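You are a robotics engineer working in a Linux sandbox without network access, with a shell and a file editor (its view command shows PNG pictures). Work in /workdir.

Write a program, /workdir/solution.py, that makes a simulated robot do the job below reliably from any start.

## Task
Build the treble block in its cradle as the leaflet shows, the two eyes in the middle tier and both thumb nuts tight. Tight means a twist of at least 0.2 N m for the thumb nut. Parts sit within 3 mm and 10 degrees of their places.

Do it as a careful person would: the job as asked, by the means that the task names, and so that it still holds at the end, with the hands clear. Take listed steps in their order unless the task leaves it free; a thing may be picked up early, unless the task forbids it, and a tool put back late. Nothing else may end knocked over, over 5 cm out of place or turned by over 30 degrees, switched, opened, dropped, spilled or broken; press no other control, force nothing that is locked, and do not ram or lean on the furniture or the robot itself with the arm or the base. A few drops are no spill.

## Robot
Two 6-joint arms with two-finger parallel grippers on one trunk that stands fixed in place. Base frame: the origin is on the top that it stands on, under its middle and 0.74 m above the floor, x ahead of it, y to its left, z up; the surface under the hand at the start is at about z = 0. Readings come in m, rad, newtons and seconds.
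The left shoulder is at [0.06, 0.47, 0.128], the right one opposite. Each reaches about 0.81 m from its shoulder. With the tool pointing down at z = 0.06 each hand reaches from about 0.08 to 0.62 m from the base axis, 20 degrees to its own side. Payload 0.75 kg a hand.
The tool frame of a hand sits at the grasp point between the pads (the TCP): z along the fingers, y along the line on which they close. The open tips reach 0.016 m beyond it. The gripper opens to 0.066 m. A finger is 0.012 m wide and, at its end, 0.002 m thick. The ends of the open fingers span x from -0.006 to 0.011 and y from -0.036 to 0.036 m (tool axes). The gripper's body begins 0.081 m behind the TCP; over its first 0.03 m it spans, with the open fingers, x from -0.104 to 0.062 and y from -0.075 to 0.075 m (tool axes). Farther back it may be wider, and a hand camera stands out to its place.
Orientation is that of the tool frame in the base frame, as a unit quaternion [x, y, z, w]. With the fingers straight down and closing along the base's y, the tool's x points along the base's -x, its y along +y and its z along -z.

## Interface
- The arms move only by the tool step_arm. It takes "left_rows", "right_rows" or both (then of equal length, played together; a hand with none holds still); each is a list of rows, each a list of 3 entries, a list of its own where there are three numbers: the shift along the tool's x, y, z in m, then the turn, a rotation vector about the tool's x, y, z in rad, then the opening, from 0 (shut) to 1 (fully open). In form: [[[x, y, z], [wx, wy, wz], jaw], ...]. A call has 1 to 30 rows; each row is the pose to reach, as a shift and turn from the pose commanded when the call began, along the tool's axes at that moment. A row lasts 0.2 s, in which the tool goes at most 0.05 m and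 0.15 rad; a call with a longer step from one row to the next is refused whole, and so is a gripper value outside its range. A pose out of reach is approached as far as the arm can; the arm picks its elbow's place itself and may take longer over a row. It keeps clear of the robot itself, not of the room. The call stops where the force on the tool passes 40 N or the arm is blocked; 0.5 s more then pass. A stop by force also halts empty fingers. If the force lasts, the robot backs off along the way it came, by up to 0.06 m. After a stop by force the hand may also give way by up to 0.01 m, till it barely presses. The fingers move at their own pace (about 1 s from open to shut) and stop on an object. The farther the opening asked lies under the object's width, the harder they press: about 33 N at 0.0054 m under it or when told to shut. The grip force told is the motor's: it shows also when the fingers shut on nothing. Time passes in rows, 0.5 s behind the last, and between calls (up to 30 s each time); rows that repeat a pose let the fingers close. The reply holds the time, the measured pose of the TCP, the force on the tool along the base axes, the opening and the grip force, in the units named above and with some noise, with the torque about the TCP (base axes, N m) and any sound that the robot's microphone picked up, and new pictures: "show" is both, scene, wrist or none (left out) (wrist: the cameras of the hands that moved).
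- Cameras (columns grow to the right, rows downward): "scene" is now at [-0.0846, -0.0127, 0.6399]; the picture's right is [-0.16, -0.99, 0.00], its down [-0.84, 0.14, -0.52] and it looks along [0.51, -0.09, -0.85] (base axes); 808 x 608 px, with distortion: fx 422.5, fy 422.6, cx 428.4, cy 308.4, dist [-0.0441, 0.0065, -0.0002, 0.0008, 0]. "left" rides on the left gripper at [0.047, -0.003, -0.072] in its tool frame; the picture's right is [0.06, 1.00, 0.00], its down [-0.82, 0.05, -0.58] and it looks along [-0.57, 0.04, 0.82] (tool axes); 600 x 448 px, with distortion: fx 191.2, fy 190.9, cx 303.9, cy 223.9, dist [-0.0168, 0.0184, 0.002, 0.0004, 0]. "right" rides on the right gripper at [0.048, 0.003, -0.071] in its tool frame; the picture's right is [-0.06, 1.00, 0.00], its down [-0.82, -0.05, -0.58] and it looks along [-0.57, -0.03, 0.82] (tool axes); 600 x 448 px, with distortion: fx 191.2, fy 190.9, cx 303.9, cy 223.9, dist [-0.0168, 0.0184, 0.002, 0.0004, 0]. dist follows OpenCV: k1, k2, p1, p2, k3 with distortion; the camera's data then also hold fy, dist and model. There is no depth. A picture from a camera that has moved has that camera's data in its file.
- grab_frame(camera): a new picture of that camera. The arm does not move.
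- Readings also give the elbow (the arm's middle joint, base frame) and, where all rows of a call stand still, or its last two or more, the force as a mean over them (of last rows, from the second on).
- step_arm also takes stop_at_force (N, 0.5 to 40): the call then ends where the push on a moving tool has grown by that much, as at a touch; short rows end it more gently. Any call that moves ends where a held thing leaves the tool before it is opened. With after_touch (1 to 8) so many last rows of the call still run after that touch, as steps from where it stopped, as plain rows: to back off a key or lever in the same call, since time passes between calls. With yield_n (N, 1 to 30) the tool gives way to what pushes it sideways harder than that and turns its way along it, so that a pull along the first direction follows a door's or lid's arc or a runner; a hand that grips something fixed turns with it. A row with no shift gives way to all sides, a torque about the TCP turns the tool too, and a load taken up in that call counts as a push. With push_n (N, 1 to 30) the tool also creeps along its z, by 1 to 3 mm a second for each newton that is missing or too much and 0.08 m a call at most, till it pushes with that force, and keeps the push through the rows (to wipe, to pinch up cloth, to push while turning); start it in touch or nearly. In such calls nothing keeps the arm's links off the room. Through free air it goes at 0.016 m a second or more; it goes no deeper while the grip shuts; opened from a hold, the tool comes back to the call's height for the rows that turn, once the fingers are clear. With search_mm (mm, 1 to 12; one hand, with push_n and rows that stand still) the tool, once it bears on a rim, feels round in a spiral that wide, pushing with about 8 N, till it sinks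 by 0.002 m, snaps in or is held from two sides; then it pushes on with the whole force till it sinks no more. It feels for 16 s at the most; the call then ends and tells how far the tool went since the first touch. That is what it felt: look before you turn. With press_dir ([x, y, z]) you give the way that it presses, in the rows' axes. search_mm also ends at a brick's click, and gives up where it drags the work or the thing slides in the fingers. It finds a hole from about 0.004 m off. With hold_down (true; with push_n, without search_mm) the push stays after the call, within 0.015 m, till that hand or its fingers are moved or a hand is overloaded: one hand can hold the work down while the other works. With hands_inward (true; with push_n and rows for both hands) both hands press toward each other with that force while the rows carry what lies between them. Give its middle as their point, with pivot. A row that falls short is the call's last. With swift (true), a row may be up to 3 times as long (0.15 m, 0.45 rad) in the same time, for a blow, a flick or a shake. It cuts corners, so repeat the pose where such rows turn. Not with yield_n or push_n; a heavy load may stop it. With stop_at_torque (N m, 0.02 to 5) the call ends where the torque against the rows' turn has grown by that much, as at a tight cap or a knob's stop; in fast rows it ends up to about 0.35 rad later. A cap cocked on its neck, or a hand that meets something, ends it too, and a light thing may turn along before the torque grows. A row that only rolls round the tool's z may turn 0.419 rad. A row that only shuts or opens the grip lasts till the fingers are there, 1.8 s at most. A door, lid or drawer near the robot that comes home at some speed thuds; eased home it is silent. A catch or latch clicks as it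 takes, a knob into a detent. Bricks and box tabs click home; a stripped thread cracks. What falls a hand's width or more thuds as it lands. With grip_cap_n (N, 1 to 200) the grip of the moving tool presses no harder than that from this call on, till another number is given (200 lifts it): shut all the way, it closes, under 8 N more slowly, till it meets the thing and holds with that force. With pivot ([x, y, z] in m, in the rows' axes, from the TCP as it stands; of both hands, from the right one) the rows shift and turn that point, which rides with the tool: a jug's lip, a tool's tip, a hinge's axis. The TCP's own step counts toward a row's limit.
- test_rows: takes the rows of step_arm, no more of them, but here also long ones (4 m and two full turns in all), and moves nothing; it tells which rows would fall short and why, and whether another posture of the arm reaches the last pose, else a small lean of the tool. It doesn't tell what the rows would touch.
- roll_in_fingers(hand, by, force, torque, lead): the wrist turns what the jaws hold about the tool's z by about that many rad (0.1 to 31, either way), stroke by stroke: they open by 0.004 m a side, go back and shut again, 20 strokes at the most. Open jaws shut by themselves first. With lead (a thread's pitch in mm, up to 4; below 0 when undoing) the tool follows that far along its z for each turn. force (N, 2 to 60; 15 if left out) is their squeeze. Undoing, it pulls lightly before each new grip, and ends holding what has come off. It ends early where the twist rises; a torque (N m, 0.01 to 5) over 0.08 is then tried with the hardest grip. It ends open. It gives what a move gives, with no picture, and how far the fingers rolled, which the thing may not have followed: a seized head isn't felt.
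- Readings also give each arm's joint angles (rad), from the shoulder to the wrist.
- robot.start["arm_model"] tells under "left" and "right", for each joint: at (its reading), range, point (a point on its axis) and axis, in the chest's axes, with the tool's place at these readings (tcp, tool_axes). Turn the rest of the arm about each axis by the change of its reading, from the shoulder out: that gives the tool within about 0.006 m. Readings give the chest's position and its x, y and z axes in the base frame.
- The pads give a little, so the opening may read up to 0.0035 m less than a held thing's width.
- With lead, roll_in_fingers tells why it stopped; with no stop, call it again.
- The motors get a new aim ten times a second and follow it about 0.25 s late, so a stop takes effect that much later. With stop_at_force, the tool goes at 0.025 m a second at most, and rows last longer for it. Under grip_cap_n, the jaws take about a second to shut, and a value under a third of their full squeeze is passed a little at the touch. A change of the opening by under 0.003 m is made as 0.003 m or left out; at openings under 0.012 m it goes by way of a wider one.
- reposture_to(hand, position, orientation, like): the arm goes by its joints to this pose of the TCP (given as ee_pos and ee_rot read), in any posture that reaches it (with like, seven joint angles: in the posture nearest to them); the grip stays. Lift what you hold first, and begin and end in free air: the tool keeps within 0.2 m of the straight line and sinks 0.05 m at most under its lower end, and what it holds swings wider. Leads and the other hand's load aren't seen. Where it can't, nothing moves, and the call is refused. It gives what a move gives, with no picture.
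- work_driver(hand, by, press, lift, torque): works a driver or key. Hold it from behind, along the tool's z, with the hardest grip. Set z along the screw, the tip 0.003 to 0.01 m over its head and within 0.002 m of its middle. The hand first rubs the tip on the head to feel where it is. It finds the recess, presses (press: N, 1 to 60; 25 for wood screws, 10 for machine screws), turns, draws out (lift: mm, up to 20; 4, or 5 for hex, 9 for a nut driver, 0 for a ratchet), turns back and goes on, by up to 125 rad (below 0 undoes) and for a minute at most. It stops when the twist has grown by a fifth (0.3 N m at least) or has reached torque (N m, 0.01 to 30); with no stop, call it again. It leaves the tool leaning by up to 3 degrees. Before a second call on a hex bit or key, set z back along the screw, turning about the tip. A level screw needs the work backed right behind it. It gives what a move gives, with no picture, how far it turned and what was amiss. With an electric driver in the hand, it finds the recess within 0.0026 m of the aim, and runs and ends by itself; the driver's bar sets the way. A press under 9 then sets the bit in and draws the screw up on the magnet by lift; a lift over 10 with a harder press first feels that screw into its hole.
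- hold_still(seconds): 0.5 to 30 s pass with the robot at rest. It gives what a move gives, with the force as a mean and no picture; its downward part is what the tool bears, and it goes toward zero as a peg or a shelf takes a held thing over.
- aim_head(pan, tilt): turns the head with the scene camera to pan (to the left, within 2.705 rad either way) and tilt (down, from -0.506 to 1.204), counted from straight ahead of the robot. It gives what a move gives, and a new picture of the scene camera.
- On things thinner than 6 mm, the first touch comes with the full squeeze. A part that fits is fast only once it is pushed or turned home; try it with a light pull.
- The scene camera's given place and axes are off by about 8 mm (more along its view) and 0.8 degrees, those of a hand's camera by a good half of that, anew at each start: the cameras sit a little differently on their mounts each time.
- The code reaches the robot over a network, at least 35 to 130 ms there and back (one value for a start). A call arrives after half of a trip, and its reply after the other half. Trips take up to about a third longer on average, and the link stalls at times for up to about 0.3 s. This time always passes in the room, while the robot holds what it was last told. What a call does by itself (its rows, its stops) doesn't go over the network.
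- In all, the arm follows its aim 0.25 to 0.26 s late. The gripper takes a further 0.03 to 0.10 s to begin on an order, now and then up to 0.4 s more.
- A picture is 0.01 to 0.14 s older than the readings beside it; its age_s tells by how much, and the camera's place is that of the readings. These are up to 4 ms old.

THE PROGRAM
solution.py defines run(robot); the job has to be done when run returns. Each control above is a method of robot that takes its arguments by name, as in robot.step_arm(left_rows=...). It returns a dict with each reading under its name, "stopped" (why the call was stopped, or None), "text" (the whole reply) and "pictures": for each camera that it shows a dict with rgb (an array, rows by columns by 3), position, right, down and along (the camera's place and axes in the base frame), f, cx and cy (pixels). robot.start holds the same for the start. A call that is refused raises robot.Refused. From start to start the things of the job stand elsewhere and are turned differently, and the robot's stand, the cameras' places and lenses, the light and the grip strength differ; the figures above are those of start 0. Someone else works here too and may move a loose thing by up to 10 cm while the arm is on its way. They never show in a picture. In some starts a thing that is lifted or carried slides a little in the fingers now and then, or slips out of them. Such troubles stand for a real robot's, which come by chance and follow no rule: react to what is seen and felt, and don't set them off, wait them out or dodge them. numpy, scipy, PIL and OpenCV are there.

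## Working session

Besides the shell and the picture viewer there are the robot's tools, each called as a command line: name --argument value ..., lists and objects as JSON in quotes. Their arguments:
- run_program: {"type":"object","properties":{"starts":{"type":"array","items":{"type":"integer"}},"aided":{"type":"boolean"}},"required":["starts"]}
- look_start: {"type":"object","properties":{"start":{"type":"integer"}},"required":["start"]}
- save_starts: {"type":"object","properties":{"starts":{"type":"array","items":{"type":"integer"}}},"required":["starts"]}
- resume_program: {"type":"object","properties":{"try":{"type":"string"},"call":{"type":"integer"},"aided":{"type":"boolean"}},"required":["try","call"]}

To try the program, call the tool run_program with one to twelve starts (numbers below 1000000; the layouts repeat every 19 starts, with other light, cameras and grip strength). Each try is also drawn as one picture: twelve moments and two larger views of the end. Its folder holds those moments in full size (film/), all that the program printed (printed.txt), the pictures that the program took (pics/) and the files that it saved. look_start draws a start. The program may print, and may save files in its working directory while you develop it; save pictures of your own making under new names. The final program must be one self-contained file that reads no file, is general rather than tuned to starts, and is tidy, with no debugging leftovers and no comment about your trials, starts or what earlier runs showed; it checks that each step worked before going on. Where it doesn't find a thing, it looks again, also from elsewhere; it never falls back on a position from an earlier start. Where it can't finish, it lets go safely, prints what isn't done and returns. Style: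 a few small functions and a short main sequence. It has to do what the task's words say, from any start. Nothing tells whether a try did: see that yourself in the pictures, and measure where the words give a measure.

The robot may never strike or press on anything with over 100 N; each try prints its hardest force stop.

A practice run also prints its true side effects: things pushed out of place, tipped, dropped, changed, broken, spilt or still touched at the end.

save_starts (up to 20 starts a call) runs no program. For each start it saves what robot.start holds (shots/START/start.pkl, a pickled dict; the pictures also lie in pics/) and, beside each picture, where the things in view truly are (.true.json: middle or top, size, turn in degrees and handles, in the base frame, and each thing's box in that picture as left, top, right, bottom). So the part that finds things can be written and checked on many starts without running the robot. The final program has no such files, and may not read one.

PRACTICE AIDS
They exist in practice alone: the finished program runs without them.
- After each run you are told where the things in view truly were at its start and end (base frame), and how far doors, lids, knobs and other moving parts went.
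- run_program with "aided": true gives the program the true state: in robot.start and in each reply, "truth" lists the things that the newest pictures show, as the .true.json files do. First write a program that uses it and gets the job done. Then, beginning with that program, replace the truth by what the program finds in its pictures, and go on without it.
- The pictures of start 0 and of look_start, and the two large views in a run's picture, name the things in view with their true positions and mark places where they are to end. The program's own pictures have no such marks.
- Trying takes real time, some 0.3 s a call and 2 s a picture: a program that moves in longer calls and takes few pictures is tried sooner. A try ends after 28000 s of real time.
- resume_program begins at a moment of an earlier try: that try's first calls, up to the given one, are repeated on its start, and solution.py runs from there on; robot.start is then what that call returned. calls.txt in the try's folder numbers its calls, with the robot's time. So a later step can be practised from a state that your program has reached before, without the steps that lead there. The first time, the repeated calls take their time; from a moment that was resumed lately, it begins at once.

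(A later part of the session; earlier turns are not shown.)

run_program --starts '[149,151,135,137]'

```text
start 149: the program ran to its end; ended at 2624 s after 735 calls; force stops 0; side effects: none; picture: runs/039_start149/film.png
truly, at the start (base frame, m): bolted cheek middle [0.426, 0.165, 0.054], turned 21.0 degrees; wooden spacer middle [0.277, -0.022, 0.009], turned -178.0 degrees; wooden spacer middle [0.37, 0.266, 0.009], turned 25.0 degrees; sheave bush middle [0.172, -0.353, 0.008], turned 26.0 degrees; block sheave middle [0.111, -0.256, 0.008], turned -141.0 degrees; block partition middle [0.425, -0.301, 0.005], turned -87.0 degrees; large eye spacer middle [0.553, 0.354, 0.009], turned -52.0 degrees; small eye spacer middle [0.113, 0.226, 0.009], turned 101.0 degrees; sheave bush middle [0.362, -0.231, 0.008], turned 166.0 degrees; block sheave middle [0.232, -0.21, 0.008], turned 90.0 degrees; block partition middle [0.544, -0.257, 0.005], turned -85.0 degrees; wooden spacer middle [0.476, 0.007, 0.009], turned -79.0 degrees; wooden spacer middle [0.224, 0.26, 0.009], turned -95.0 degrees; sheave bush middle [0.622, -0.303, 0.008], turned 75.0 degrees; block sheave middle [0.272, -0.315, 0.008], turned -135.0 degrees; strapped cheek middle [0.221, -0.113, 0.007], turned 165.0 degrees
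truly, at the end (base frame, m): bolted cheek middle [0.391, -0.071, 0.066], turned 89.0 degrees; wooden spacer middle [0.39, -0.119, 0.032], turned -90.0 degrees; wooden spacer middle [0.391, -0.022, 0.086], turned 90.0 degrees; block sheave middle [0.391, -0.071, 0.086], turned 93.0 degrees; block partition middle [0.39, -0.071, 0.046], turned -90.0 degrees; large eye spacer middle [0.39, -0.139, 0.059], turned -91.0 degrees; small eye spacer middle [0.391, -0.009, 0.059], turned 88.0 degrees; block sheave middle [0.391, -0.071, 0.032], turned -33.0 degrees; block partition middle [0.39, -0.071, 0.073], turned -91.0 degrees; wooden spacer middle [0.39, -0.119, 0.086], turned -90.0 degrees; wooden spacer middle [0.391, -0.022, 0.032], turned 89.0 degrees; block sheave middle [0.391, -0.071, 0.059], turned 119.0 degrees; strapped cheek middle [0.39, -0.07, 0.102], turned -91.0 degrees; thumb nut middle [0.391, -0.025, 0.115], turned -19.0 degrees; thumb nut middle [0.39, -0.117, 0.115], turned 28.0 degrees
, 0.129, 0.   ]), 'tilt 0')
[95 L29] examine bush [0.466 0.173 0.038] 3
[99 L31] fit bush 0.39 (array([0.48 , 0.169, 0.014]), 'tilt 88')
[101 L32] fit bush 0.36 (array([0.476, 0.184, 0.011]), 'tilt 80')
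[103 L33] examine bush [ 0.408 -0.242  0.009] 3
[106 L34] examine bush [0.386 0.019 0.008] 3
[111 L36] examine bush [0.408 0.018 0.008] 3
[113 L37] examine bush [0.354 0.018 0.009] 3
[115 L39] examine bush [ 0.527 -0.199  0.008] 3
[123 L41] examine bush [0.389 0.148 0.072] 3
[125 L43] fit bush 0.64 (array([0.43 , 0.166, 0.02 ]), 'tilt 81')
[127 L44] fit bush 0.40 (array([0.432, 0.166, 0.018]), 'tilt 80')
[127 L44] examine bush [0.433 0.166 0.079] 3
[130 L46] fit bush 0.75 (array([0.478, 0.177, 0.02 ]), 'tilt 81')
[131 L47] fit bush 0.52 (array([0.478, 0.178, 0.003]), 'tilt 80')
[135 L49] examine bush [ 0.434 -0.166  0.008] 3
[136 L50] examine bush [ 0.534 -0.223  0.018] 3
[139 L52] examine bush [ 0.416 -0.263  0.018] 3
[142 L54] examine bush [ 0.517 -0.31   0.008] 3
[144 L55] examine bush [ 0.251 -0.151  0.008] 3
[147 L57] examine bush [ 0.437 -0.01   0.02 ] 3
[149 L58] examine bush [ 0.411 -0.302  0.017] 3
[152 L60] examine bush [ 0.509 -0.232  0.008] 3
[154 L61] examine bush [ 0.332 -0.055  0.009] 3
[158 L64] examine bush [ 0.559 -0.238  0.017] 3
[161 L66] fit bush 0.36 (array([ 0.531, -0.211,  0.012]), 'tilt 78')
[162 L67] fit bush 0.00 False
[162 L67] examine bush [ 0.509 -0.254  0.008] 3
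[165 L69] examine bush [0.411 0.125 0.013] 3
[171 L71] fit bush 0.80 (array([0.436, 0.178, 0.02 ]), 'tilt 90')
[173 L72] fit bush 0.19 (array([0.385, 0.148, 0.009]), 'tilt 88')
[177 L73] examine bush [0.467 0.146 0.008] 3
[183 L75] fit bush 0.61 (array([0.412, 0.167, 0.02 ]), 'tilt 90')
[185 L76] fit bush 0.00 False
[185 L76] examine bush [ 0.281 -0.12   0.011] 3
[192 L79] examine bush [ 0.62  -0.309  0.008] 2
[196 L81] fit bush 1.37 (array([ 0.619, -0.309,  0.   ]), 'tilt 0')
[528 L219] pressed 18 13 10.3 [ -0.    0.2   5.    1.1  -1.  301.7] [-12.9 -12.9   5.8]
[529 L220] after [ -1.1   0.    5.    3.1  -2.8 302.5] 0.86
[531 L220] pressed 24 13 5.0 [  0.4  -0.2  -2.    3.9  -8.5 302.2] [-6.9 -5.1 12. ]
[532 L221] slid? sheave 0.86 0.24 [-0.6  0.1 -2.   0.4 -2.8  0. ]
[532 L222] after [ -0.1   0.4  -0.2   4.3  -2.9 302.7] 0.87
[542 L227] slid? strapped cheek 0.83 0.38 [ 1.1  0.1  3.6  4.  -5.  -4.8]
[649 L247] tight after 11 5.7 [0.14 0.13 0.26 0.3 ] 25.5
[729 L268] tight after 8 4.6 [0.28] 24.8
[731 L268] The block is built and both nuts are tight.
real 2570 cpu 170

start 151: the program ran to its end; ended at 1731 s after 565 calls; force stops 0; side effects: none; picture: runs/039_start151/film.png
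truly, at the start (base frame, m): bolted cheek middle [0.497, 0.125, 0.054], turned 171.0 degrees; wooden spacer middle [0.428, 0.248, 0.009], turned 145.0 degrees; wooden spacer middle [0.257, -0.051, 0.009], turned 22.0 degrees; sheave bush middle [0.189, -0.317, 0.008], turned 169.0 degrees; block sheave middle [0.144, -0.101, 0.008], turned 10.0 degrees; block partition middle [0.325, -0.21, 0.005], turned -15.0 degrees; large eye spacer middle [0.317, 0.269, 0.009], turned -56.0 degrees; small eye spacer middle [0.286, 0.38, 0.009], turned -144.0 degrees; sheave bush middle [0.444, -0.326, 0.008], turned -137.0 degrees; block sheave middle [0.135, -0.23, 0.008], turned 63.0 degrees; block partition middle [0.506, -0.074, 0.005], turned -65.0 degrees; wooden spacer middle [0.604, 0.389, 0.009], turned 77.0 degrees; wooden spacer middle [0.611, 0.253, 0.009], turned 37.0 degrees; sheave bush middle [0.443, -0.194, 0.008], turned -129.0 degrees; block sheave middle [0.318, -0.403, 0.008], turned -153.0 degrees; strapped cheek middle [0.338, 0.086, 0.007], turned -8.0 degrees
truly, at the end (base frame, m): bolted cheek middle [0.391, -0.07, 0.066], turned 90.0 degrees; wooden spacer middle [0.39, -0.12, 0.032], turned -90.0 degrees; wooden spacer middle [0.391, -0.021, 0.032], turned 90.0 degrees; block sheave middle [0.391, -0.07, 0.032], turned 54.0 degrees; block partition middle [0.391, -0.07, 0.046], turned 90.0 degrees; large eye spacer middle [0.39, -0.139, 0.059], turned -91.0 degrees; small eye spacer middle [0.391, -0.009, 0.059], turned 89.0 degrees; block sheave middle [0.391, -0.071, 0.086], turned -61.0 degrees; block partition middle [0.391, -0.07, 0.073], turned -90.0 degrees; wooden spacer middle [0.39, -0.119, 0.086], turned -88.0 degrees; wooden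 spacer middle [0.391, -0.021, 0.086], turned 90.0 degrees; block sheave middle [0.391, -0.071, 0.059], turned 132.0 degrees; strapped cheek middle [0.39, -0.07, 0.102], turned -91.0 degrees; thumb nut middle [0.39, -0.116, 0.115], turned -153.0 degrees; thumb nut middle [0.391, -0.024, 0.115], turned -95.0 degrees
[124 L38] slid? bush 0.70 0.43 [  2.    0.2   2.6  -0.1 -11.6  -0.1]
[196 L69] Trying again, as the large eye is not where it was
[198 L70] examine large eye [0.315 0.268 0.008] 3
[200 L72] fit large eye 1.26 (array([0.304, 0.285, 0.   ]), 'tilt 0')
[366 L146] pressed 18 13 13.0 [ -0.7   0.    9.8   4.4   3.6 297.2] [-12.  -11.2   8.7]
[367 L147] after [ -0.7  -0.1  12.7   6.7   2.9 302.1] 0.84
[369 L147] pressed 24 13 12.7 [  0.2   0.3   2.8   6.7  -6.2 297.4] [ 3.2  4.  18.9]
[370 L148] after [  0.1   0.3   3.3  10.9  -4.3 298.4] 0.87
[372 L148] pressed 24 13 3.3 [  0.6   0.6  -0.9   7.5  -9.5 256.2] [-11.7 -10.3  11.1]
[373 L149] after [  0.4   0.6  -0.5  -0.4  -6.6 264.2] 0.81
[489 L179] tight after 10 3.9 [0.27 0.36] 33.5
[559 L194] tight after 8 3.4 [0.38] 33.1
[561 L194] The block is built and both nuts are tight.
real 2264 cpu 65

start 135: the program ran to its end; ended at 1712 s after 574 calls; force stops 0; side effects: none; picture: runs/039_start135/film.png
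truly, at the start (base frame, m): bolted cheek middle [0.524, 0.336, 0.054], turned 15.0 degrees; wooden spacer middle [0.411, 0.388, 0.009], turned -132.0 degrees; wooden spacer middle [0.326, 0.162, 0.009], turned -53.0 degrees; sheave bush middle [0.182, -0.268, 0.008], turned -57.0 degrees; block sheave middle [0.197, -0.029, 0.008], turned 55.0 degrees; block partition middle [0.418, -0.175, 0.005], turned 10.0 degrees; large eye spacer middle [0.292, 0.268, 0.009], turned -47.0 degrees; small eye spacer middle [0.333, 0.493, 0.009], turned 114.0 degrees; sheave bush middle [0.341, -0.07, 0.008], turned 167.0 degrees; block sheave middle [0.511, -0.069, 0.008], turned -48.0 degrees; block partition middle [0.583, -0.282, 0.005], turned -86.0 degrees; wooden spacer middle [0.441, 0.478, 0.009], turned 117.0 degrees; wooden spacer middle [0.244, 0.404, 0.009], turned 120.0 degrees; sheave bush middle [0.264, -0.092, 0.008], turned 142.0 degrees; block sheave middle [0.32, -0.339, 0.008], turned -80.0 degrees; strapped cheek middle [0.481, 0.196, 0.007], turned -63.0 degrees
truly, at the end (base frame, m): bolted cheek middle [0.39, 0.03, 0.066], turned -91.0 degrees; wooden spacer middle [0.391, 0.078, 0.032], turned 89.0 degrees; wooden spacer middle [0.389, -0.019, 0.086], turned -92.0 degrees; block sheave middle [0.39, 0.03, 0.032], turned 67.0 degrees; block partition middle [0.39, 0.03, 0.046], turned -91.0 degrees; large eye spacer middle [0.389, -0.039, 0.059], turned -91.0 degrees; small eye spacer middle [0.391, 0.091, 0.059], turned 89.0 degrees; block sheave middle [0.39, 0.029, 0.086], turned -30.0 degrees; block partition middle [0.39, 0.03, 0.073], turned -91.0 degrees; wooden spacer middle [0.391, 0.078, 0.086], turned 89.0 degrees; wooden spacer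 middle [0.389, -0.019, 0.032], turned -92.0 degrees; block sheave middle [0.39, 0.03, 0.059], turned 174.0 degrees; strapped cheek middle [0.39, 0.03, 0.102], turned -91.0 degrees; thumb nut middle [0.389, -0.016, 0.115], turned 45.0 degrees; thumb nut middle [0.391, 0.076, 0.115], turned -133.0 degrees
[61 L13] wiggle wooden spacer 74 7.2 [ 0.7  0.  -2.1 -1.6 -6.7 -1. ] [ 0.7 -1.8  3.3]
[198 L66] slid? bush 0.79 0.60 [ 0.7 -0.1 -1.8 -0.1 13.8 -0.1]
[315 L118] pressed 18 13 12.6 [  0.6   0.1   9.6  -1.6  -6.5 294.4] [-14.9 -16.    9.1]
[316 L119] after [  0.9   0.6  14.9   1.4  -4.9 301.7] 0.72
[318 L119] pressed 24 13 14.9 [  0.1  -0.6   4.1 -18.9  -2.6 299.2] [-13.4 -14.5  12.8]
[319 L120] after [  0.6  -0.    4.1  -2.9   1.2 297.5] 0.68
[321 L120] pressed 24 13 4.1 [  0.2  -1.2  -0.5 -16.3   5.1 276.9] [-14.4 -14.4  11.1]
[322 L121] after [  0.4  -0.9  -0.6  -8.    8.6 280.4] 0.78
[336 L127] slid? strapped cheek 0.87 0.42 [-0.1  0.2  2.3 14.6 20.5  0.9]
[349 L133] Trying again, as the nut is not where it was
[351 L134] examine nut [ 0.347 -0.355  0.008] 3
[354 L136] fit nut 1.33 (array([ 0.348, -0.356,  0.   ]), 'tilt 0')
[449 L158] tight after 9 6.7 [0.27 0.32] 25.9
[567 L182] tight after 11 4.8 [0.2  0.13 0.24 0.3 ] 25.9
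[569 L182] The block is built and both nuts are tight.
real 2258 cpu 53

start 137: the program ran to its end; ended at 1698 s after 550 calls; force stops 0; side effects: none; picture: runs/039_start137/film.png
truly, at the start (base frame, m): bolted cheek middle [0.453, 0.21, 0.054], turned 56.0 degrees; wooden spacer middle [0.219, 0.405, 0.009], turned 115.0 degrees; wooden spacer middle [0.235, -0.009, 0.009], turned 28.0 degrees; sheave bush middle [0.111, 0.096, 0.008], turned 167.0 degrees; block sheave middle [0.303, 0.24, 0.008], turned 20.0 degrees; block partition middle [0.198, 0.13, 0.005], turned -67.0 degrees; large eye spacer middle [0.486, 0.346, 0.009], turned 142.0 degrees; small eye spacer middle [0.504, 0.462, 0.009], turned -20.0 degrees; sheave bush middle [0.491, 0.104, 0.008], turned 79.0 degrees; block sheave middle [0.378, -0.187, 0.008], turned -102.0 degrees; block partition middle [0.172, -0.271, 0.005], turned -127.0 degrees; wooden spacer middle [0.367, 0.486, 0.009], turned 50.0 degrees; wooden spacer middle [0.109, 0.276, 0.009], turned 144.0 degrees; sheave bush middle [0.444, -0.163, 0.008], turned 140.0 degrees; block sheave middle [0.373, -0.078, 0.008], turned -128.0 degrees; strapped cheek middle [0.333, 0.367, 0.007], turned 6.0 degrees
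truly, at the end (base frame, m): bolted cheek middle [0.34, 0.08, 0.066], turned 89.0 degrees; wooden spacer middle [0.339, 0.032, 0.086], turned -92.0 degrees; wooden spacer middle [0.34, 0.13, 0.086], turned 89.0 degrees; block sheave middle [0.34, 0.08, 0.032], turned 4.0 degrees; block partition middle [0.34, 0.08, 0.046], turned -91.0 degrees; large eye spacer middle [0.338, 0.012, 0.059], turned -92.0 degrees; small eye spacer middle [0.341, 0.142, 0.059], turned 88.0 degrees; block sheave middle [0.34, 0.08, 0.059], turned 122.0 degrees; block partition middle [0.34, 0.081, 0.073], turned 89.0 degrees; wooden spacer middle [0.339, 0.032, 0.032], turned -92.0 degrees; wooden spacer middle [0.341, 0.129, 0.032], turned 90.0 degrees; block sheave middle [0.339, 0.08, 0.086], turned -171.0 degrees; strapped cheek middle [0.34, 0.081, 0.102], turned -91.0 degrees; thumb nut middle [0.339, 0.034, 0.115], turned 161.0 degrees; thumb nut middle [0.341, 0.126, 0.115], turned 147.0 degrees
[62 L16] wiggle wooden spacer 74 7.2 [ 0.2  0.6 -1.3 -0.7 -4.6 -3.7] [-0.3 -2.   3.1]
[95 L28] Trying again, as the bush has slipped
[100 L29] examine bush [0.108 0.096 0.008] 3
[104 L31] fit bush 1.40 (array([0.108, 0.095, 0.   ]), 'tilt 0')
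[191 L70] wiggle large eye 47 7.8 [-0.7  0.4 -2.2 -2.8  8.1 -0.7] [ 3.3 -5.1  4.3]
[283 L110] slid? wooden spacer 0.98 0.32 [ -3.6  -0.1   1.5   0.  -25.1  19.6]
[289 L115] wiggle wooden spacer 20 6.2 [-0.8 -0.8 -2.1 -2.3  5.3 -2.9] [ 1.7 -5.4  5.2]
[323 L128] pressed 18 9 13.5 [  0.3   0.1   6.5  -1.3  -3.7 296. ] [-10.1 -12.5   7.2]
[324 L129] after [ -0.5  -0.1   7.   -3.8   1.8 298.9] 0.90
[326 L129] pressed 24 9 7.0 [  0.5  -0.6  -0.4  -6.5  -8.7 292.7] [-11.3 -13.9  12.2]
[327 L130] after [ -0.1  -0.3  -0.4  -8.2  -2.8 295.9] 0.88
[456 L163] tight after 10 5.0 [0.22 0.18 0.32] 26.8
[486 L176] wiggle nut 0 6.0 [ 0.2  0.4  5.9 12.5 -3.  -2.1] [ 2.8 -6.2 13.3]
[487 L177] wiggle nut 0 5.9 [-1.5  1.1  0.  18.7 -6.5 -5.7] [ 10.1 -17.   15.2]
[544 L185] tight after 8 5.9 [0.3] 27.4
[546 L185] The block is built and both nuts are tight.
real 2215 cpu 53
```

```bash
cd /workdir; head -70 runs/039_start149/detail.txt | cut -c1-220; grep -n "gone\|plan" runs/039_start149/detail.txt | cut -c1-200
```

```text
[6 L-1] table [ 0.002 -0.704  0.78   0.545] [ 0.581 -0.288  0.581  0.132] ['bush']
[32 L-1] left [-18.7   0.5  -7.1  34.2 -13.2  26.5] [ 0.  -0.1 -1.2 -1.2 -2.2  0. ] [-1.5 -1.1 -1.3  6.4  6.   1.2] [ 0.3 -0.2  0.6  1.4  0.2  0.7] [ 3.7  3.4  4.8  2.1 -4.1 -0.9]
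[32 L-1] right [-10.2   4.3   7.2   3.8  13.  -41.3] [ 0.  -0.3 -0.5 -2.3 -0.2  0. ] [-1.1 -1.2  0.2 -2.7 -4.3 -1.4] [ 0.  -0.2 -0.2 -0.9  0.1 -0.1] [ 3.5  2.6  4.   4.  -4.4 -4.2]
[34 L-1] examine bush [ 0.331 -0.132  0.008] 3
[36 L0] examine bush [ 0.39  -0.312  0.008] 3
[40 L2] examine bush [0.472 0.183 0.021] 3
[41 L3] examine bush [0.475 0.199 0.008] 3
[44 L5] examine bush [0.439 0.196 0.008] 3
[48 L7] fit bush 0.54 (array([0.422, 0.166, 0.021]), 'tilt 90')
[49 L8] fit bush 0.54 (array([0.415, 0.158, 0.019]), 'tilt 90')
[51 L9] examine bush [0.379 0.172 0.009] 3
[55 L11] fit bush 0.88 (array([0.386, 0.137, 0.02 ]), 'tilt 90')
[56 L12] fit bush 0.65 (array([0.386, 0.136, 0.018]), 'tilt 90')
[56 L12] examine bush [0.382 0.151 0.03 ] 3
[58 L14] fit bush 0.69 (array([0.374, 0.143, 0.021]), 'tilt 90')
[60 L15] fit bush 0.36 (array([0.387, 0.134, 0.012]), 'tilt 89')
[62 L16] examine bush [0.365 0.148 0.008] 3
[66 L18] fit bush 0.25 (array([0.393, 0.144, 0.007]), 'tilt 70')
[68 L19] fit bush 0.53 (array([0.322, 0.055, 0.009]), 'tilt 90')
[68 L19] examine bush [ 0.241 -0.089  0.008] 3
[76 L21] examine bush [0.421 0.159 0.027] 3
[78 L23] fit bush 0.76 (array([0.385, 0.132, 0.026]), 'tilt 89')
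[80 L24] fit bush 0.36 (array([0.378, 0.14 , 0.009]), 'tilt 74')
[80 L24] examine bush [ 0.332 -0.024  0.008] 3
[90 L26] examine bush [0.423 0.156 0.047] 3
[93 L28] fit bush 0.68 (array([0.382, 0.132, 0.02 ]), 'tilt 90')
[95 L29] fit bush 0.63 (array([0.369, 0.129, 0.   ]), 'tilt 0')
[95 L29] examine bush [0.466 0.173 0.038] 3
[99 L31] fit bush 0.39 (array([0.48 , 0.169, 0.014]), 'tilt 88')
[101 L32] fit bush 0.36 (array([0.476, 0.184, 0.011]), 'tilt 80')
[103 L33] examine bush [ 0.408 -0.242  0.009] 3
[106 L34] examine bush [0.386 0.019 0.008] 3
[111 L36] examine bush [0.408 0.018 0.008] 3
[113 L37] examine bush [0.354 0.018 0.009] 3
[115 L39] examine bush [ 0.527 -0.199  0.008] 3
[123 L41] examine bush [0.389 0.148 0.072] 3
[125 L43] fit bush 0.64 (array([0.43 , 0.166, 0.02 ]), 'tilt 81')
[127 L44] fit bush 0.40 (array([0.432, 0.166, 0.018]), 'tilt 80')
[127 L44] examine bush [0.433 0.166 0.079] 3
[130 L46] fit bush 0.75 (array([0.478, 0.177, 0.02 ]), 'tilt 81')
[131 L47] fit bush 0.52 (array([0.478, 0.178, 0.003]), 'tilt 80')
[135 L49] examine bush [ 0.434 -0.166  0.008] 3
[136 L50] examine bush [ 0.534 -0.223  0.018] 3
[139 L52] examine bush [ 0.416 -0.263  0.018] 3
[142 L54] examine bush [ 0.517 -0.31   0.008] 3
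[144 L55] examine bush [ 0.251 -0.151  0.008] 3
[147 L57] examine bush [ 0.437 -0.01   0.02 ] 3
[149 L58] examine bush [ 0.411 -0.302  0.017] 3
[152 L60] examine bush [ 0.509 -0.232  0.008] 3
[154 L61] examine bush [ 0.332 -0.055  0.009] 3
[158 L64] examine bush [ 0.559 -0.238  0.017] 3
[161 L66] fit bush 0.36 (array([ 0.531, -0.211,  0.012]), 'tilt 78')
[162 L67] fit bush 0.00 False
[162 L67] examine bush [ 0.509 -0.254  0.008] 3
[165 L69] examine bush [0.411 0.125 0.013] 3
[171 L71] fit bush 0.80 (array([0.436, 0.178, 0.02 ]), 'tilt 90')
[173 L72] fit bush 0.19 (array([0.385, 0.148, 0.009]), 'tilt 88')
[177 L73] examine bush [0.467 0.146 0.008] 3
[183 L75] fit bush 0.61 (array([0.412, 0.167, 0.02 ]), 'tilt 90')
[185 L76] fit bush 0.00 False
[185 L76] examine bush [ 0.281 -0.12   0.011] 3
[192 L79] examine bush [ 0.62  -0.309  0.008] 2
[196 L81] fit bush 1.37 (array([ 0.619, -0.309,  0.   ]), 'tilt 0')
[196 L81]   STEP 0 bolted cheek
[196 L81] plan bolted cheek 3.1 left stopover w 12 lean -5 drop 0 take 0.3 put 0.3 [0.43 0.16]
[201 L82]   pick [ 0.3  0.3 -0.4] share 0.92
[202 L83]   pick [0.  0.6 0.1] share 0.90
[203 L83]   width 11.2 of 12.0 25.2
[206 L86]   line 4 [ 0.2  1.  -1.8  7.5  1.4  5.8] 0.92
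[207 L86]   lower 0 [-0.2  0.9  0.3  4.9  0.4  5. ] [ 3.2 -6.8  9.6]
65:[196 L81] plan bolted cheek 3.1 left stopover w 12 lean -5 drop 0 take 0.3 put 0.3 [0.43 0.16]
72:[210 L87] plan bolted cheek 0.6 right direct w 12 lean -5 drop 0 take 0.2 put 0.3 [0.16 0.  ]
80:[224 L93] plan wooden spacer 3.2 left direct w 28 lean -35 drop 0 take 0.3 put 1.0 [0.23 0.26]
95:[246 L101] plan wooden spacer 3.0 right direct w 54 lean 5 drop 0 take 0.3 put 0.5 [ 0.28 -0.02]
110:[268 L109] plan bush 2.8 right direct w 19 lean -35 drop 0 take 0.3 put 0.6 [ 0.17 -0.35]
122:[284 L115] plan sheave 0.7 right direct w 52 lean -5 drop 0 take 0.2 put 0.5 [ 0.23 -0.21]
138:[303 L124] plan partition 0.8 right direct w 58 lean 5 drop 0 take 0.3 put 0.3 [ 0.42 -0.3 ]
153:[323 L133] plan small eye 3.0 left direct w 53 lean -35 drop 0 take 0.5 put 0.6 [0.12 0.21]
167:[345 L141] plan large eye 7.1 left stopover w 54 lean -5 drop 0 take 0.3 put 0.3 [0.54 0.37]
175:[359 L148] plan large eye 2.6 right direct w 54 lean -5 drop 0 take 0.3 put 0.3 [0.16 0.  ]
189:[380 L156] plan bush 0.6 right direct w 19 lean -5 drop 0 take 0.2 put 0.4 [ 0.36 -0.23]
201:[395 L163] plan sheave 0.7 right direct w 52 lean -5 drop 0 take 0.2 put 0.4 [ 0.27 -0.32]
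215:[414 L172] plan partition 0.9 right direct w 58 lean 5 drop 0 take 0.4 put 0.3 [ 0.54 -0.26]
227:[430 L179] plan wooden spacer 3.9 left stopover w 28 lean -5 drop 0 take 0.2 put 0.3 [0.37 0.26]
234:[445 L185] plan wooden spacer 1.4 right direct w 28 lean -15 drop 0 take 0.3 put 0.9 [ 0.16 -0.03]
245:[463 L192] plan wooden spacer 10.5 left stopover w 54 lean -25 drop 0 take 4.7 put 0.4 [0.47 0.01]
252:[478 L198] plan wooden spacer 0.6 right direct w 28 lean -5 drop 0 take 0.3 put 0.3 [ 0.19 -0.  ]
265:[498 L206] plan bush 1.8 right direct w 19 lean -15 drop 0 take 1.1 put 0.4 [ 0.62 -0.31]
275:[513 L212] plan sheave 0.8 right direct w 52 lean -5 drop 0 take 0.3 put 0.4 [ 0.11 -0.26]
291:[535 L223] plan strapped cheek 0.8 right direct w 58 lean 5 drop 0 take 0.3 put 0.3 [ 0.22 -0.11]
303:[550 L231] plan nut 17.0 right direct w 25 lean -0 drop 0 take 1.2 put 15.7 [ 0.35 -0.18]
375:[651 L247] plan nut 3.5 right stopover w 25 lean -15 drop 0 take 0.6 put 0.2 [ 0.5 -0.1]
384:[665 L255] plan nut 0.5 right direct w 25 lean -0 drop 0 take 0.2 put 0.2 [ 0.35 -0.26]
```

```bash
cd /workdir && cat s/c_view.py
```

```text
# ---------------------------------------------------------------- pictures

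class View:
    """A picture with its lens; free marks what the robot does not hide."""

    def __init__(self, picture):
        self.rgb = picture["rgb"].astype(np.float32)
        self.focal, self.centre = np.array([picture["f"], picture["fy"]]), np.array([picture["cx"], picture["cy"]])
        self.lens = picture["dist"]
        axes = np.c_[picture["right"], picture["down"], picture["along"]]
        self.told = pose(Rotation.from_matrix(axes).as_matrix(), picture["position"])
        self.free = np.ones(self.rgb.shape[:2], np.uint8)
        self.grain = None

    def pixels(self, points):
        x, y = (np.clip(points[..., k] / np.maximum(points[..., 2], 1e-4), -2.5, 2.5) for k in (0, 1))
        k1, k2, p1, p2, k3 = self.lens
        r = x * x + y * y
        bulge = 1 + r * (k1 + r * (k2 + r * k3))
        bent = [x * bulge + 2 * p1 * x * y + p2 * (r + 2 * x * x), y * bulge + p1 * (r + 2 * y * y) + 2 * p2 * x * y]
        return np.stack(bent, -1) * self.focal + self.centre

    def shows(self, points):
        uv = self.pixels(points)
        inside = (points[..., 2] > 0.02) & ((uv > 3) & (uv < np.array(self.free.shape[::-1]) - 4)).all(-1)
        inside[inside] = self.free[uv[inside][:, 1].astype(int), uv[inside][:, 0].astype(int)] > 0
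        return inside

    def cover(self, points, margin):
        """Marks the hull of these points as hidden."""
        hull = cv2.convexHull(self.pixels(points).astype(np.int32))
        cv2.fillConvexPoly(self.free, hull, 0)
        cv2.polylines(self.free, [hull], True, 0, 2 * margin)

    def across(self, points, tangents):
        """For edge points: pixel, normal, and how the pixel moves along the normal as the point moves."""
        uv = self.pixels(points)
        slope = np.stack([self.pixels(points + 1e-5 * e) - uv for e in np.eye(3)], -1) / 1e-5
        along = np.einsum("nij,nj->ni", slope, tangents) + 1e-9
        normal = along[:, ::-1] * [-1, 1] / np.linalg.norm(along, axis=1)[:, None]
        return uv, normal, np.einsum("ni,nij->nj", normal, slope), np.linalg.norm(along, axis=1) * 1.5 * MM

    def nearest_edge(self, uv, normal, reach):
        """How far along each normal the picture has an edge, and how clear that is."""
        steps = np.arange(-reach - 1, reach + 1.01, 0.5)
        line, aside = uv[:, None] + steps[:, None] * normal[:, None], (normal[:, ::-1] * [1, -1])[:, None]
        profile = sum(cv2.remap(self.rgb, (line + k * aside).astype(np.float32), None, cv2.INTER_CUBIC,
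                                borderMode=cv2.BORDER_REPLICATE) for k in (-0.8, 0, 0.8)) / 3
        rise = np.linalg.norm(profile[:, 2:] - profile[:, :-2], axis=2)
        steps, mid = steps[2:-2], rise[:, 1:-1]
        score = ((mid >= rise[:, :-2]) & (mid > rise[:, 2:])) * mid / (mid + 25) * np.exp(-0.85 * (steps / reach) ** 2)
        rows, best = np.arange(len(uv)), score.argmax(1)
        a, b, c = (rise[rows, best + k] for k in range(3))
        found = score[rows, best] > 0
        return steps[best] + found * 0.25 * (a - c) / np.minimum(a - 2 * b + c, -1e-6), found * b * b / (b * b + 225)

    def best_shift(self, uv, normal, reach):
        """The shift of these edge points that lays them best on edges of their own direction, and its score."""
        if self.grain is None:
            soft = cv2.GaussianBlur(self.rgb, (0, 0), 0.8)
            gx, gy = cv2.Sobel(soft, -1, 1, 0) / 8, cv2.Sobel(soft, -1, 0, 1) / 8
            grain = np.dstack([(gx * gx - gy * gy).sum(2), 2 * (gx * gy).sum(2)])
            grain *= (self.free / ((gx * gx + gy * gy).sum(2) + 64))[..., None]
            self.grain = cv2.GaussianBlur(grain, (0, 0), 0.8)
        some = np.linspace(0, len(uv) - 1, min(200, len(uv))).astype(int)
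        shifts = np.mgrid[-reach:reach + 1, -reach:reach + 1].reshape(2, -1).T
        grain = cv2.remap(self.grain, (uv[some] + shifts[:, None]).astype(np.float32), None, cv2.INTER_LINEAR)
        nx, ny = normal[some].T
        score = (grain[..., 0] * (nx * nx - ny * ny) + grain[..., 1] * 2 * nx * ny).mean(1)
        return shifts[score.argmax()], score.max()


def visible_edges(view, kind, T, others=()):
    """The edges of a thing at T in the camera's frame that neither it nor the others (kind, pose) hide."""
    eye = inv(T)[:3, 3]
    edges = np.vstack([prism.edges(eye) for prism in SHAPES[kind]])
    edges = edges[view.shows(apply(T, edges[:, :3]))]
    for other, at in [(kind, T), *others]:
        back = inv(at)
        for prism in SHAPES[other]:
            edges = edges[~prism.hides(apply(back @ T, edges[:, :3]), back[:3, 3])]
    return edges


def edge_evidence(view, edges, T, reach):
    """Normal equations for a small motion of the thing in its own frame, and the share of edges that fit."""
    uv, normal, slope, length = view.across(apply(T, edges[:, :3]), edges[:, 3:] @ T[:3, :3].T)
    miss, clear = view.nearest_edge(uv, normal, reach)
    slope = slope @ T[:3, :3]
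    rows = np.c_[slope, np.cross(edges[:, :3], slope)]
    weight = clear * np.minimum(1, length / 2) / (1 + (miss * 3 / reach) ** 2)
    return rows.T @ (rows * weight[:, None]), rows.T @ (weight * miss), np.mean((abs(miss) < 0.8) & (clear > 0.15))


def fit_edges(shots, kind, T, give, reaches, others=()):
    """Moves a thing, by about give at a time, till its edges fit the shots (view, camera). Returns pose and share."""
    give = give * [1, 1, 1, 1, 1, LOOKS_ALIKE[kind] < 3] + 1e-6
    for reach in reaches:
        found = []
        for view, camera in shots:
            back = inv(camera)
            edges = visible_edges(view, kind, back @ T, [(other, back @ at) for other, at in others])
            if len(edges) >= 20:
                found.append(edge_evidence(view, edges, back @ T, reach))
        if not found:
            return T, 0
        H, g, shares = map(sum, zip(*found))
        T = T @ twist(np.linalg.solve(H + np.diag(give ** -2), g))
    return T, shares / max(len(found), min(len(shots), 2))


def fit_level(shots, kind, T, z=0, others=()):
    T, share = fit_edges(shots, kind, upright(T, z), spread((10, 10, 0), (0, 0, 100)), (4, 3, 2, 2), others)
    return upright(T, z), share


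def spot_evidence(view, T, point, uv, sigma):
    """Normal equations for a point of the thing that shows at pixel uv."""
    at = apply(T, point)
    slope = np.stack([view.pixels(at + 1e-5 * e) - view.pixels(at) for e in T[:3, :3].T], -1) / 1e-5
    rows = np.c_[slope, np.cross(point, slope)] / sigma
    return rows.T @ rows, rows.T @ (uv - view.pixels(at)) / sigma


# ---------------------------------------------------------------- finding things by colour and outline

CELL = 1.5 * MM
TABLE = np.array([[0.0, -0.76], [0.8, 0.76]])
SIGHT_LEVEL, A3_WIDTH = 8 * MM, 420 * MM
# Mean and spread of log red/green, log blue/green and log brightness, each counted from the table's.
MATERIALS = {"table": ((0.01, 0, -0.05), (0.05, 0.035, 0.2)), "oak": ((0.5, -0.41, -0.15), (0.07, 0.09, 0.28)),
             "board": ((0.38, -0.19, 0), (0.05, 0.05, 0.2)), "blue": ((0.15, 0.14, -0.2), (0.05, 0.05, 0.25)),
             "red": ((0.57, -0.14, -0.5), (0.13, 0.08, 0.38)), "dark": ((0.29, 0.015, -0.78), (0.07, 0.04, 0.28)),
             "steel": ((0.25, 0.025, -0.05), (0.06, 0.045, 0.32)), "mirror": ((0.06, 0.02, -0.5), (0.09, 0.04, 0.22)),
             "brass": ((0.4, -0.42, -0.66), (0.12, 0.15, 0.33)), "post": ((0.17, -0.06, -0.56), (0.11, 0.07, 0.2))}


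class TableMap:
    """A picture redrawn as if from straight above, with how well each cell suits each material (-1 to 1)."""

    def __init__(self, view, camera, bounds=TABLE):
        self.eye = camera[:3, 3]
        x, y = np.meshgrid(*[np.arange(a, b, CELL) for a, b in TABLE.T])
        points = apply(inv(camera), np.dstack([x, y, np.full(x.shape, SIGHT_LEVEL)]))
        near = np.hypot(x - self.eye[0], y - self.eye[1]) < 1.7 * self.eye[2]
        self.seen = near & (x < bounds[1, 0]) & (y > bounds[0, 1]) & (y < bounds[1, 1])
        self.seen &= (np.hypot(x - 0.06, abs(y) - 0.47) > 0.1) & (np.hypot(x, y) > 0.06)
        self.seen[self.seen] = view.shows(points[self.seen])
        uv = np.zeros((*x.shape, 2), np.float32)
        uv[self.seen] = view.pixels(points[self.seen])
        log = np.log(cv2.remap(view.rgb, uv, None, cv2.INTER_LINEAR) + 8)
        bare = self.seen & (log[..., 1] - log[..., 0] > 0.12)
        log -= np.median(log[bare], 0) if bare.any() else 0
        self.colour = np.dstack([log[..., 0] - log[..., 1], log[..., 2] - log[..., 1], log.mean(2)])
        colours = self.colour[self.seen]
        far = {name: (((colours - mean) / spread) ** 2).sum(1) for name, (mean, spread) in MATERIALS.items()}
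        least = np.minimum(np.min(list(far.values()), 0), 12)
        self.suits = {name: np.zeros(x.shape, np.float32) for name in far}
        for name in far:
            self.suits[name][self.seen] = 2 * np.exp((least - far[name]) / 6) - 1
        self.suits["post"] = np.max([self.suits["post"], self.suits["steel"], np.minimum(self.suits["oak"], 0)], 0)
        self.stuff = self.seen & (self.suits["table"] < 0)

    def furniture(self):
        """The table's bounds, and the corners of the leaflet, which leans back from a notch in the bare top."""
        bare = cv2.erode((self.suits["table"] > 0.5).astype(np.uint8), np.ones((5, 5)))
        _, labels, stats, _ = cv2.connectedComponentsWithStats(bare)
        bare = labels == 1 + stats[1:, cv2.CC_STAT_AREA].argmax()
        bounds = TABLE[0] + np.percentile(np.argwhere(bare)[:, ::-1], [0.2, 99.8], axis=0) * CELL
        y = TABLE[0, 1] + np.arange(len(bare)) * CELL
        far = TABLE[0, 0] + (bare * np.arange(bare.shape[1])).max(1) * CELL
        notch = (far < bounds[1, 0] - 0.1) & (abs(y - bounds[:, 1].mean()) < 0.36)
        if notch.sum() * CELL < 0.3:
            raise Trouble("the leaflet is not in sight")
        foot = np.median(far[notch]) + 0.008
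        middle = np.percentile(y[notch & (far < foot + 0.02)], [0.5, 99.5]).mean()
        return bounds, np.array([[foot + back, middle + side, z] for back, z in ((0, 0), (0.155, 0.26))
                                 for side in (-A3_WIDTH / 2, A3_WIDTH / 2)])

    def cells(self, points):
        """Where points in the room show on the map."""
        drop = (self.eye[2] - SIGHT_LEVEL) / np.maximum(self.eye[2] - points[:, 2:], 0.02)
        return (self.eye[:2] + (points[:, :2] - self.eye[:2]) * drop - TABLE[0]) / CELL

    def stencil(self, kind, T):
        """A mask for each material of the thing, the cell of their corner, and the whole outline."""
        def cells(loop, z):
            return self.cells(apply(T, np.c_[loop, np.full(len(loop), z)]))
        faces = []
        for prism in SHAPES[kind]:
            top = [cells(loop, prism.z1) for loop in prism.loops]
            if prism.side:
                both = np.vstack([top[0], cells(prism.loops[0], prism.z0)]).astype(np.float32)
                faces.append((prism.side, cv2.convexHull(both)[:, 0]))
            faces += [(prism.top, top[0])] + [(None, hole) for hole in top[1:]]
        corner = np.floor(np.vstack([face for _, face in faces]).min(0)).astype(int)
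        size = np.ceil(np.vstack([face for _, face in faces]).max(0)).astype(int) - corner + 1
        names, label = [None, *MATERIALS], np.full(size[::-1], -1, np.int16)
        for name, face in faces:
            face = [np.round((face - corner) * 16).astype(np.int32)]
            cv2.fillPoly(label, face, names.index(name), shift=4)
            cv2.polylines(label, face, True, 0, shift=4)
        used = {name for name, _ in faces if name}
        return {name: (label == names.index(name)).astype(np.float32) for name in used}, corner, label >= 0

    @staticmethod
    def window(image, corner, shape):
        rows, columns = (np.arange(corner[1 - k], corner[1 - k] + shape[k]) for k in (0, 1))
        return image.take(rows, 0, mode="clip").take(columns, 1, mode="clip")

    def match(self, kind, T, reach):
        """The best place for a thing within reach cells of T: summed score, mean score and pose."""
        masks, corner, outline = self.stencil(kind, T)
        shape = np.array(outline.shape) + 2 * reach[::-1]
        score = sum(cv2.matchTemplate(self.window(self.suits[name], corner - reach, shape), mask, cv2.TM_CCORR)
                    for name, mask in masks.items())
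        _, best, _, at = cv2.minMaxLoc(score)
        return best, best / sum(mask.sum() for mask in masks.values()), shifted(T, np.r_[(at - reach) * CELL, 0])

    def best_fit(self, kind, middle, reach):
        alike = LOOKS_ALIKE[kind]
        yaws = np.arange(0, 2 * np.pi / alike, np.radians(15))
        best = max((self.match(kind, flat(*middle, yaw), reach) for yaw in yaws), key=lambda fit: fit[0])
        for step in np.radians([6, 3]):
            turns = (-step, 0, step) if alike < 3 else (0,)
            best = max((self.match(kind, best[2] @ flat(yaw=t), np.array([4, 4])) for t in turns), key=lambda f: f[0])
        return best

    def inside(self, rows, columns):
        return np.clip(rows, 0, len(self.seen) - 1), np.clip(columns, 0, self.seen.shape[1] - 1)

    def strike(self, kind, T):
        """Takes a thing off the map. Returns the share of bare table in what shows around it."""
        _, corner, outline = self.stencil(kind, T)
        wide, snug = (cv2.dilate(np.pad(outline, 6).astype(np.uint8), np.ones((n, n))) > 0 for n in (13, 3))
        ring = self.window(self.suits["table"], corner - 6, wide.shape)[wide & ~snug]
        rows, columns = np.nonzero(snug)
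        cells = self.inside(rows + corner[1] - 6, columns + corner[0] - 6)
        self.stuff[cells] = False
        for name in MATERIALS:
            self.suits[name][cells] = 0 if name == "table" else -0.3
        return (ring > 0).sum() / max(1, (ring != 0).sum())

    def things(self, kinds):
        """Kind, pose and score of whatever lies on the table and has not been struck off."""
        found = []
        solid = cv2.morphologyEx(self.stuff.astype(np.uint8), cv2.MORPH_OPEN, np.ones((3, 3)))
        count, labels = cv2.connectedComponents(cv2.dilate(solid, np.ones((3, 3))))
        for patch in (labels == n for n in range(1, count)):
            while True:
                fits = []
                for kind in kinds:
                    main = max(SHAPES[kind], key=lambda prism: prism.radius)
                    cells = np.argwhere(patch & (self.suits[main.top] > 0.3))[:, ::-1]
                    if len(cells) > 0.25 * cv2.contourArea((main.loops[0] / CELL).astype(np.float32)):
                        middle = TABLE[0] + (cells.min(0) + cells.max(0)) / 2 * CELL
                        fits.append((*self.best_fit(kind, middle, np.ptp(cells, axis=0) // 2 + 8), kind))
                fits = [fit for fit in fits if fit[1] > 0.42]
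                if not fits:
                    break
                _, score, T, kind = max(fits, key=lambda fit: fit[0] * fit[1] ** 0.5)
                if self.strike(kind, T) > 0.3:
                    found.append((kind, T, score))
        return found

    def explain(self, things):
        """Takes known things off the map, but for the cells in which something else shows on top of them."""
        explained = np.zeros(self.seen.shape, bool)
        for kind, T in things:
            masks, corner, _ = self.stencil(kind, T)
            for name, mask in masks.items():
                rows, columns = np.nonzero(cv2.dilate(np.pad(mask, 2), np.ones((5, 5))))
                cells = self.inside(rows + corner[1] - 2, columns + corner[0] - 2)
                explained[cells] |= self.suits[name][cells] > 0
        self.suits["brass"] = np.maximum(self.suits["brass"], 0.6 * self.suits["oak"])  # so it looks in bright light
        self.suits["mirror"] = np.minimum(self.suits["mirror"], 0)  # shadows look the same
        for suit in self.suits.values():
            suit[explained] = np.minimum(suit[explained], 0)

    def blobs(self, kind):
        """The middles of the patches that have the colour of this kind of part, the nearest to its size first."""
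        main = max(SHAPES[kind], key=lambda prism: prism.radius)
        share = cv2.blur((self.suits[main.top] > 0.3).astype(np.float32), (5, 5))
        _, _, stats, middles = cv2.connectedComponentsWithStats((share > 0.35).astype(np.uint8))
        size = stats[1:, cv2.CC_STAT_AREA] / cv2.contourArea((main.loops[0] / CELL).astype(np.float32))
        return [np.r_[TABLE[0] + middles[1 + k] * CELL, SIGHT_LEVEL] for k in np.argsort(abs(np.log(size)))
                if size[k] > 0.3]
```

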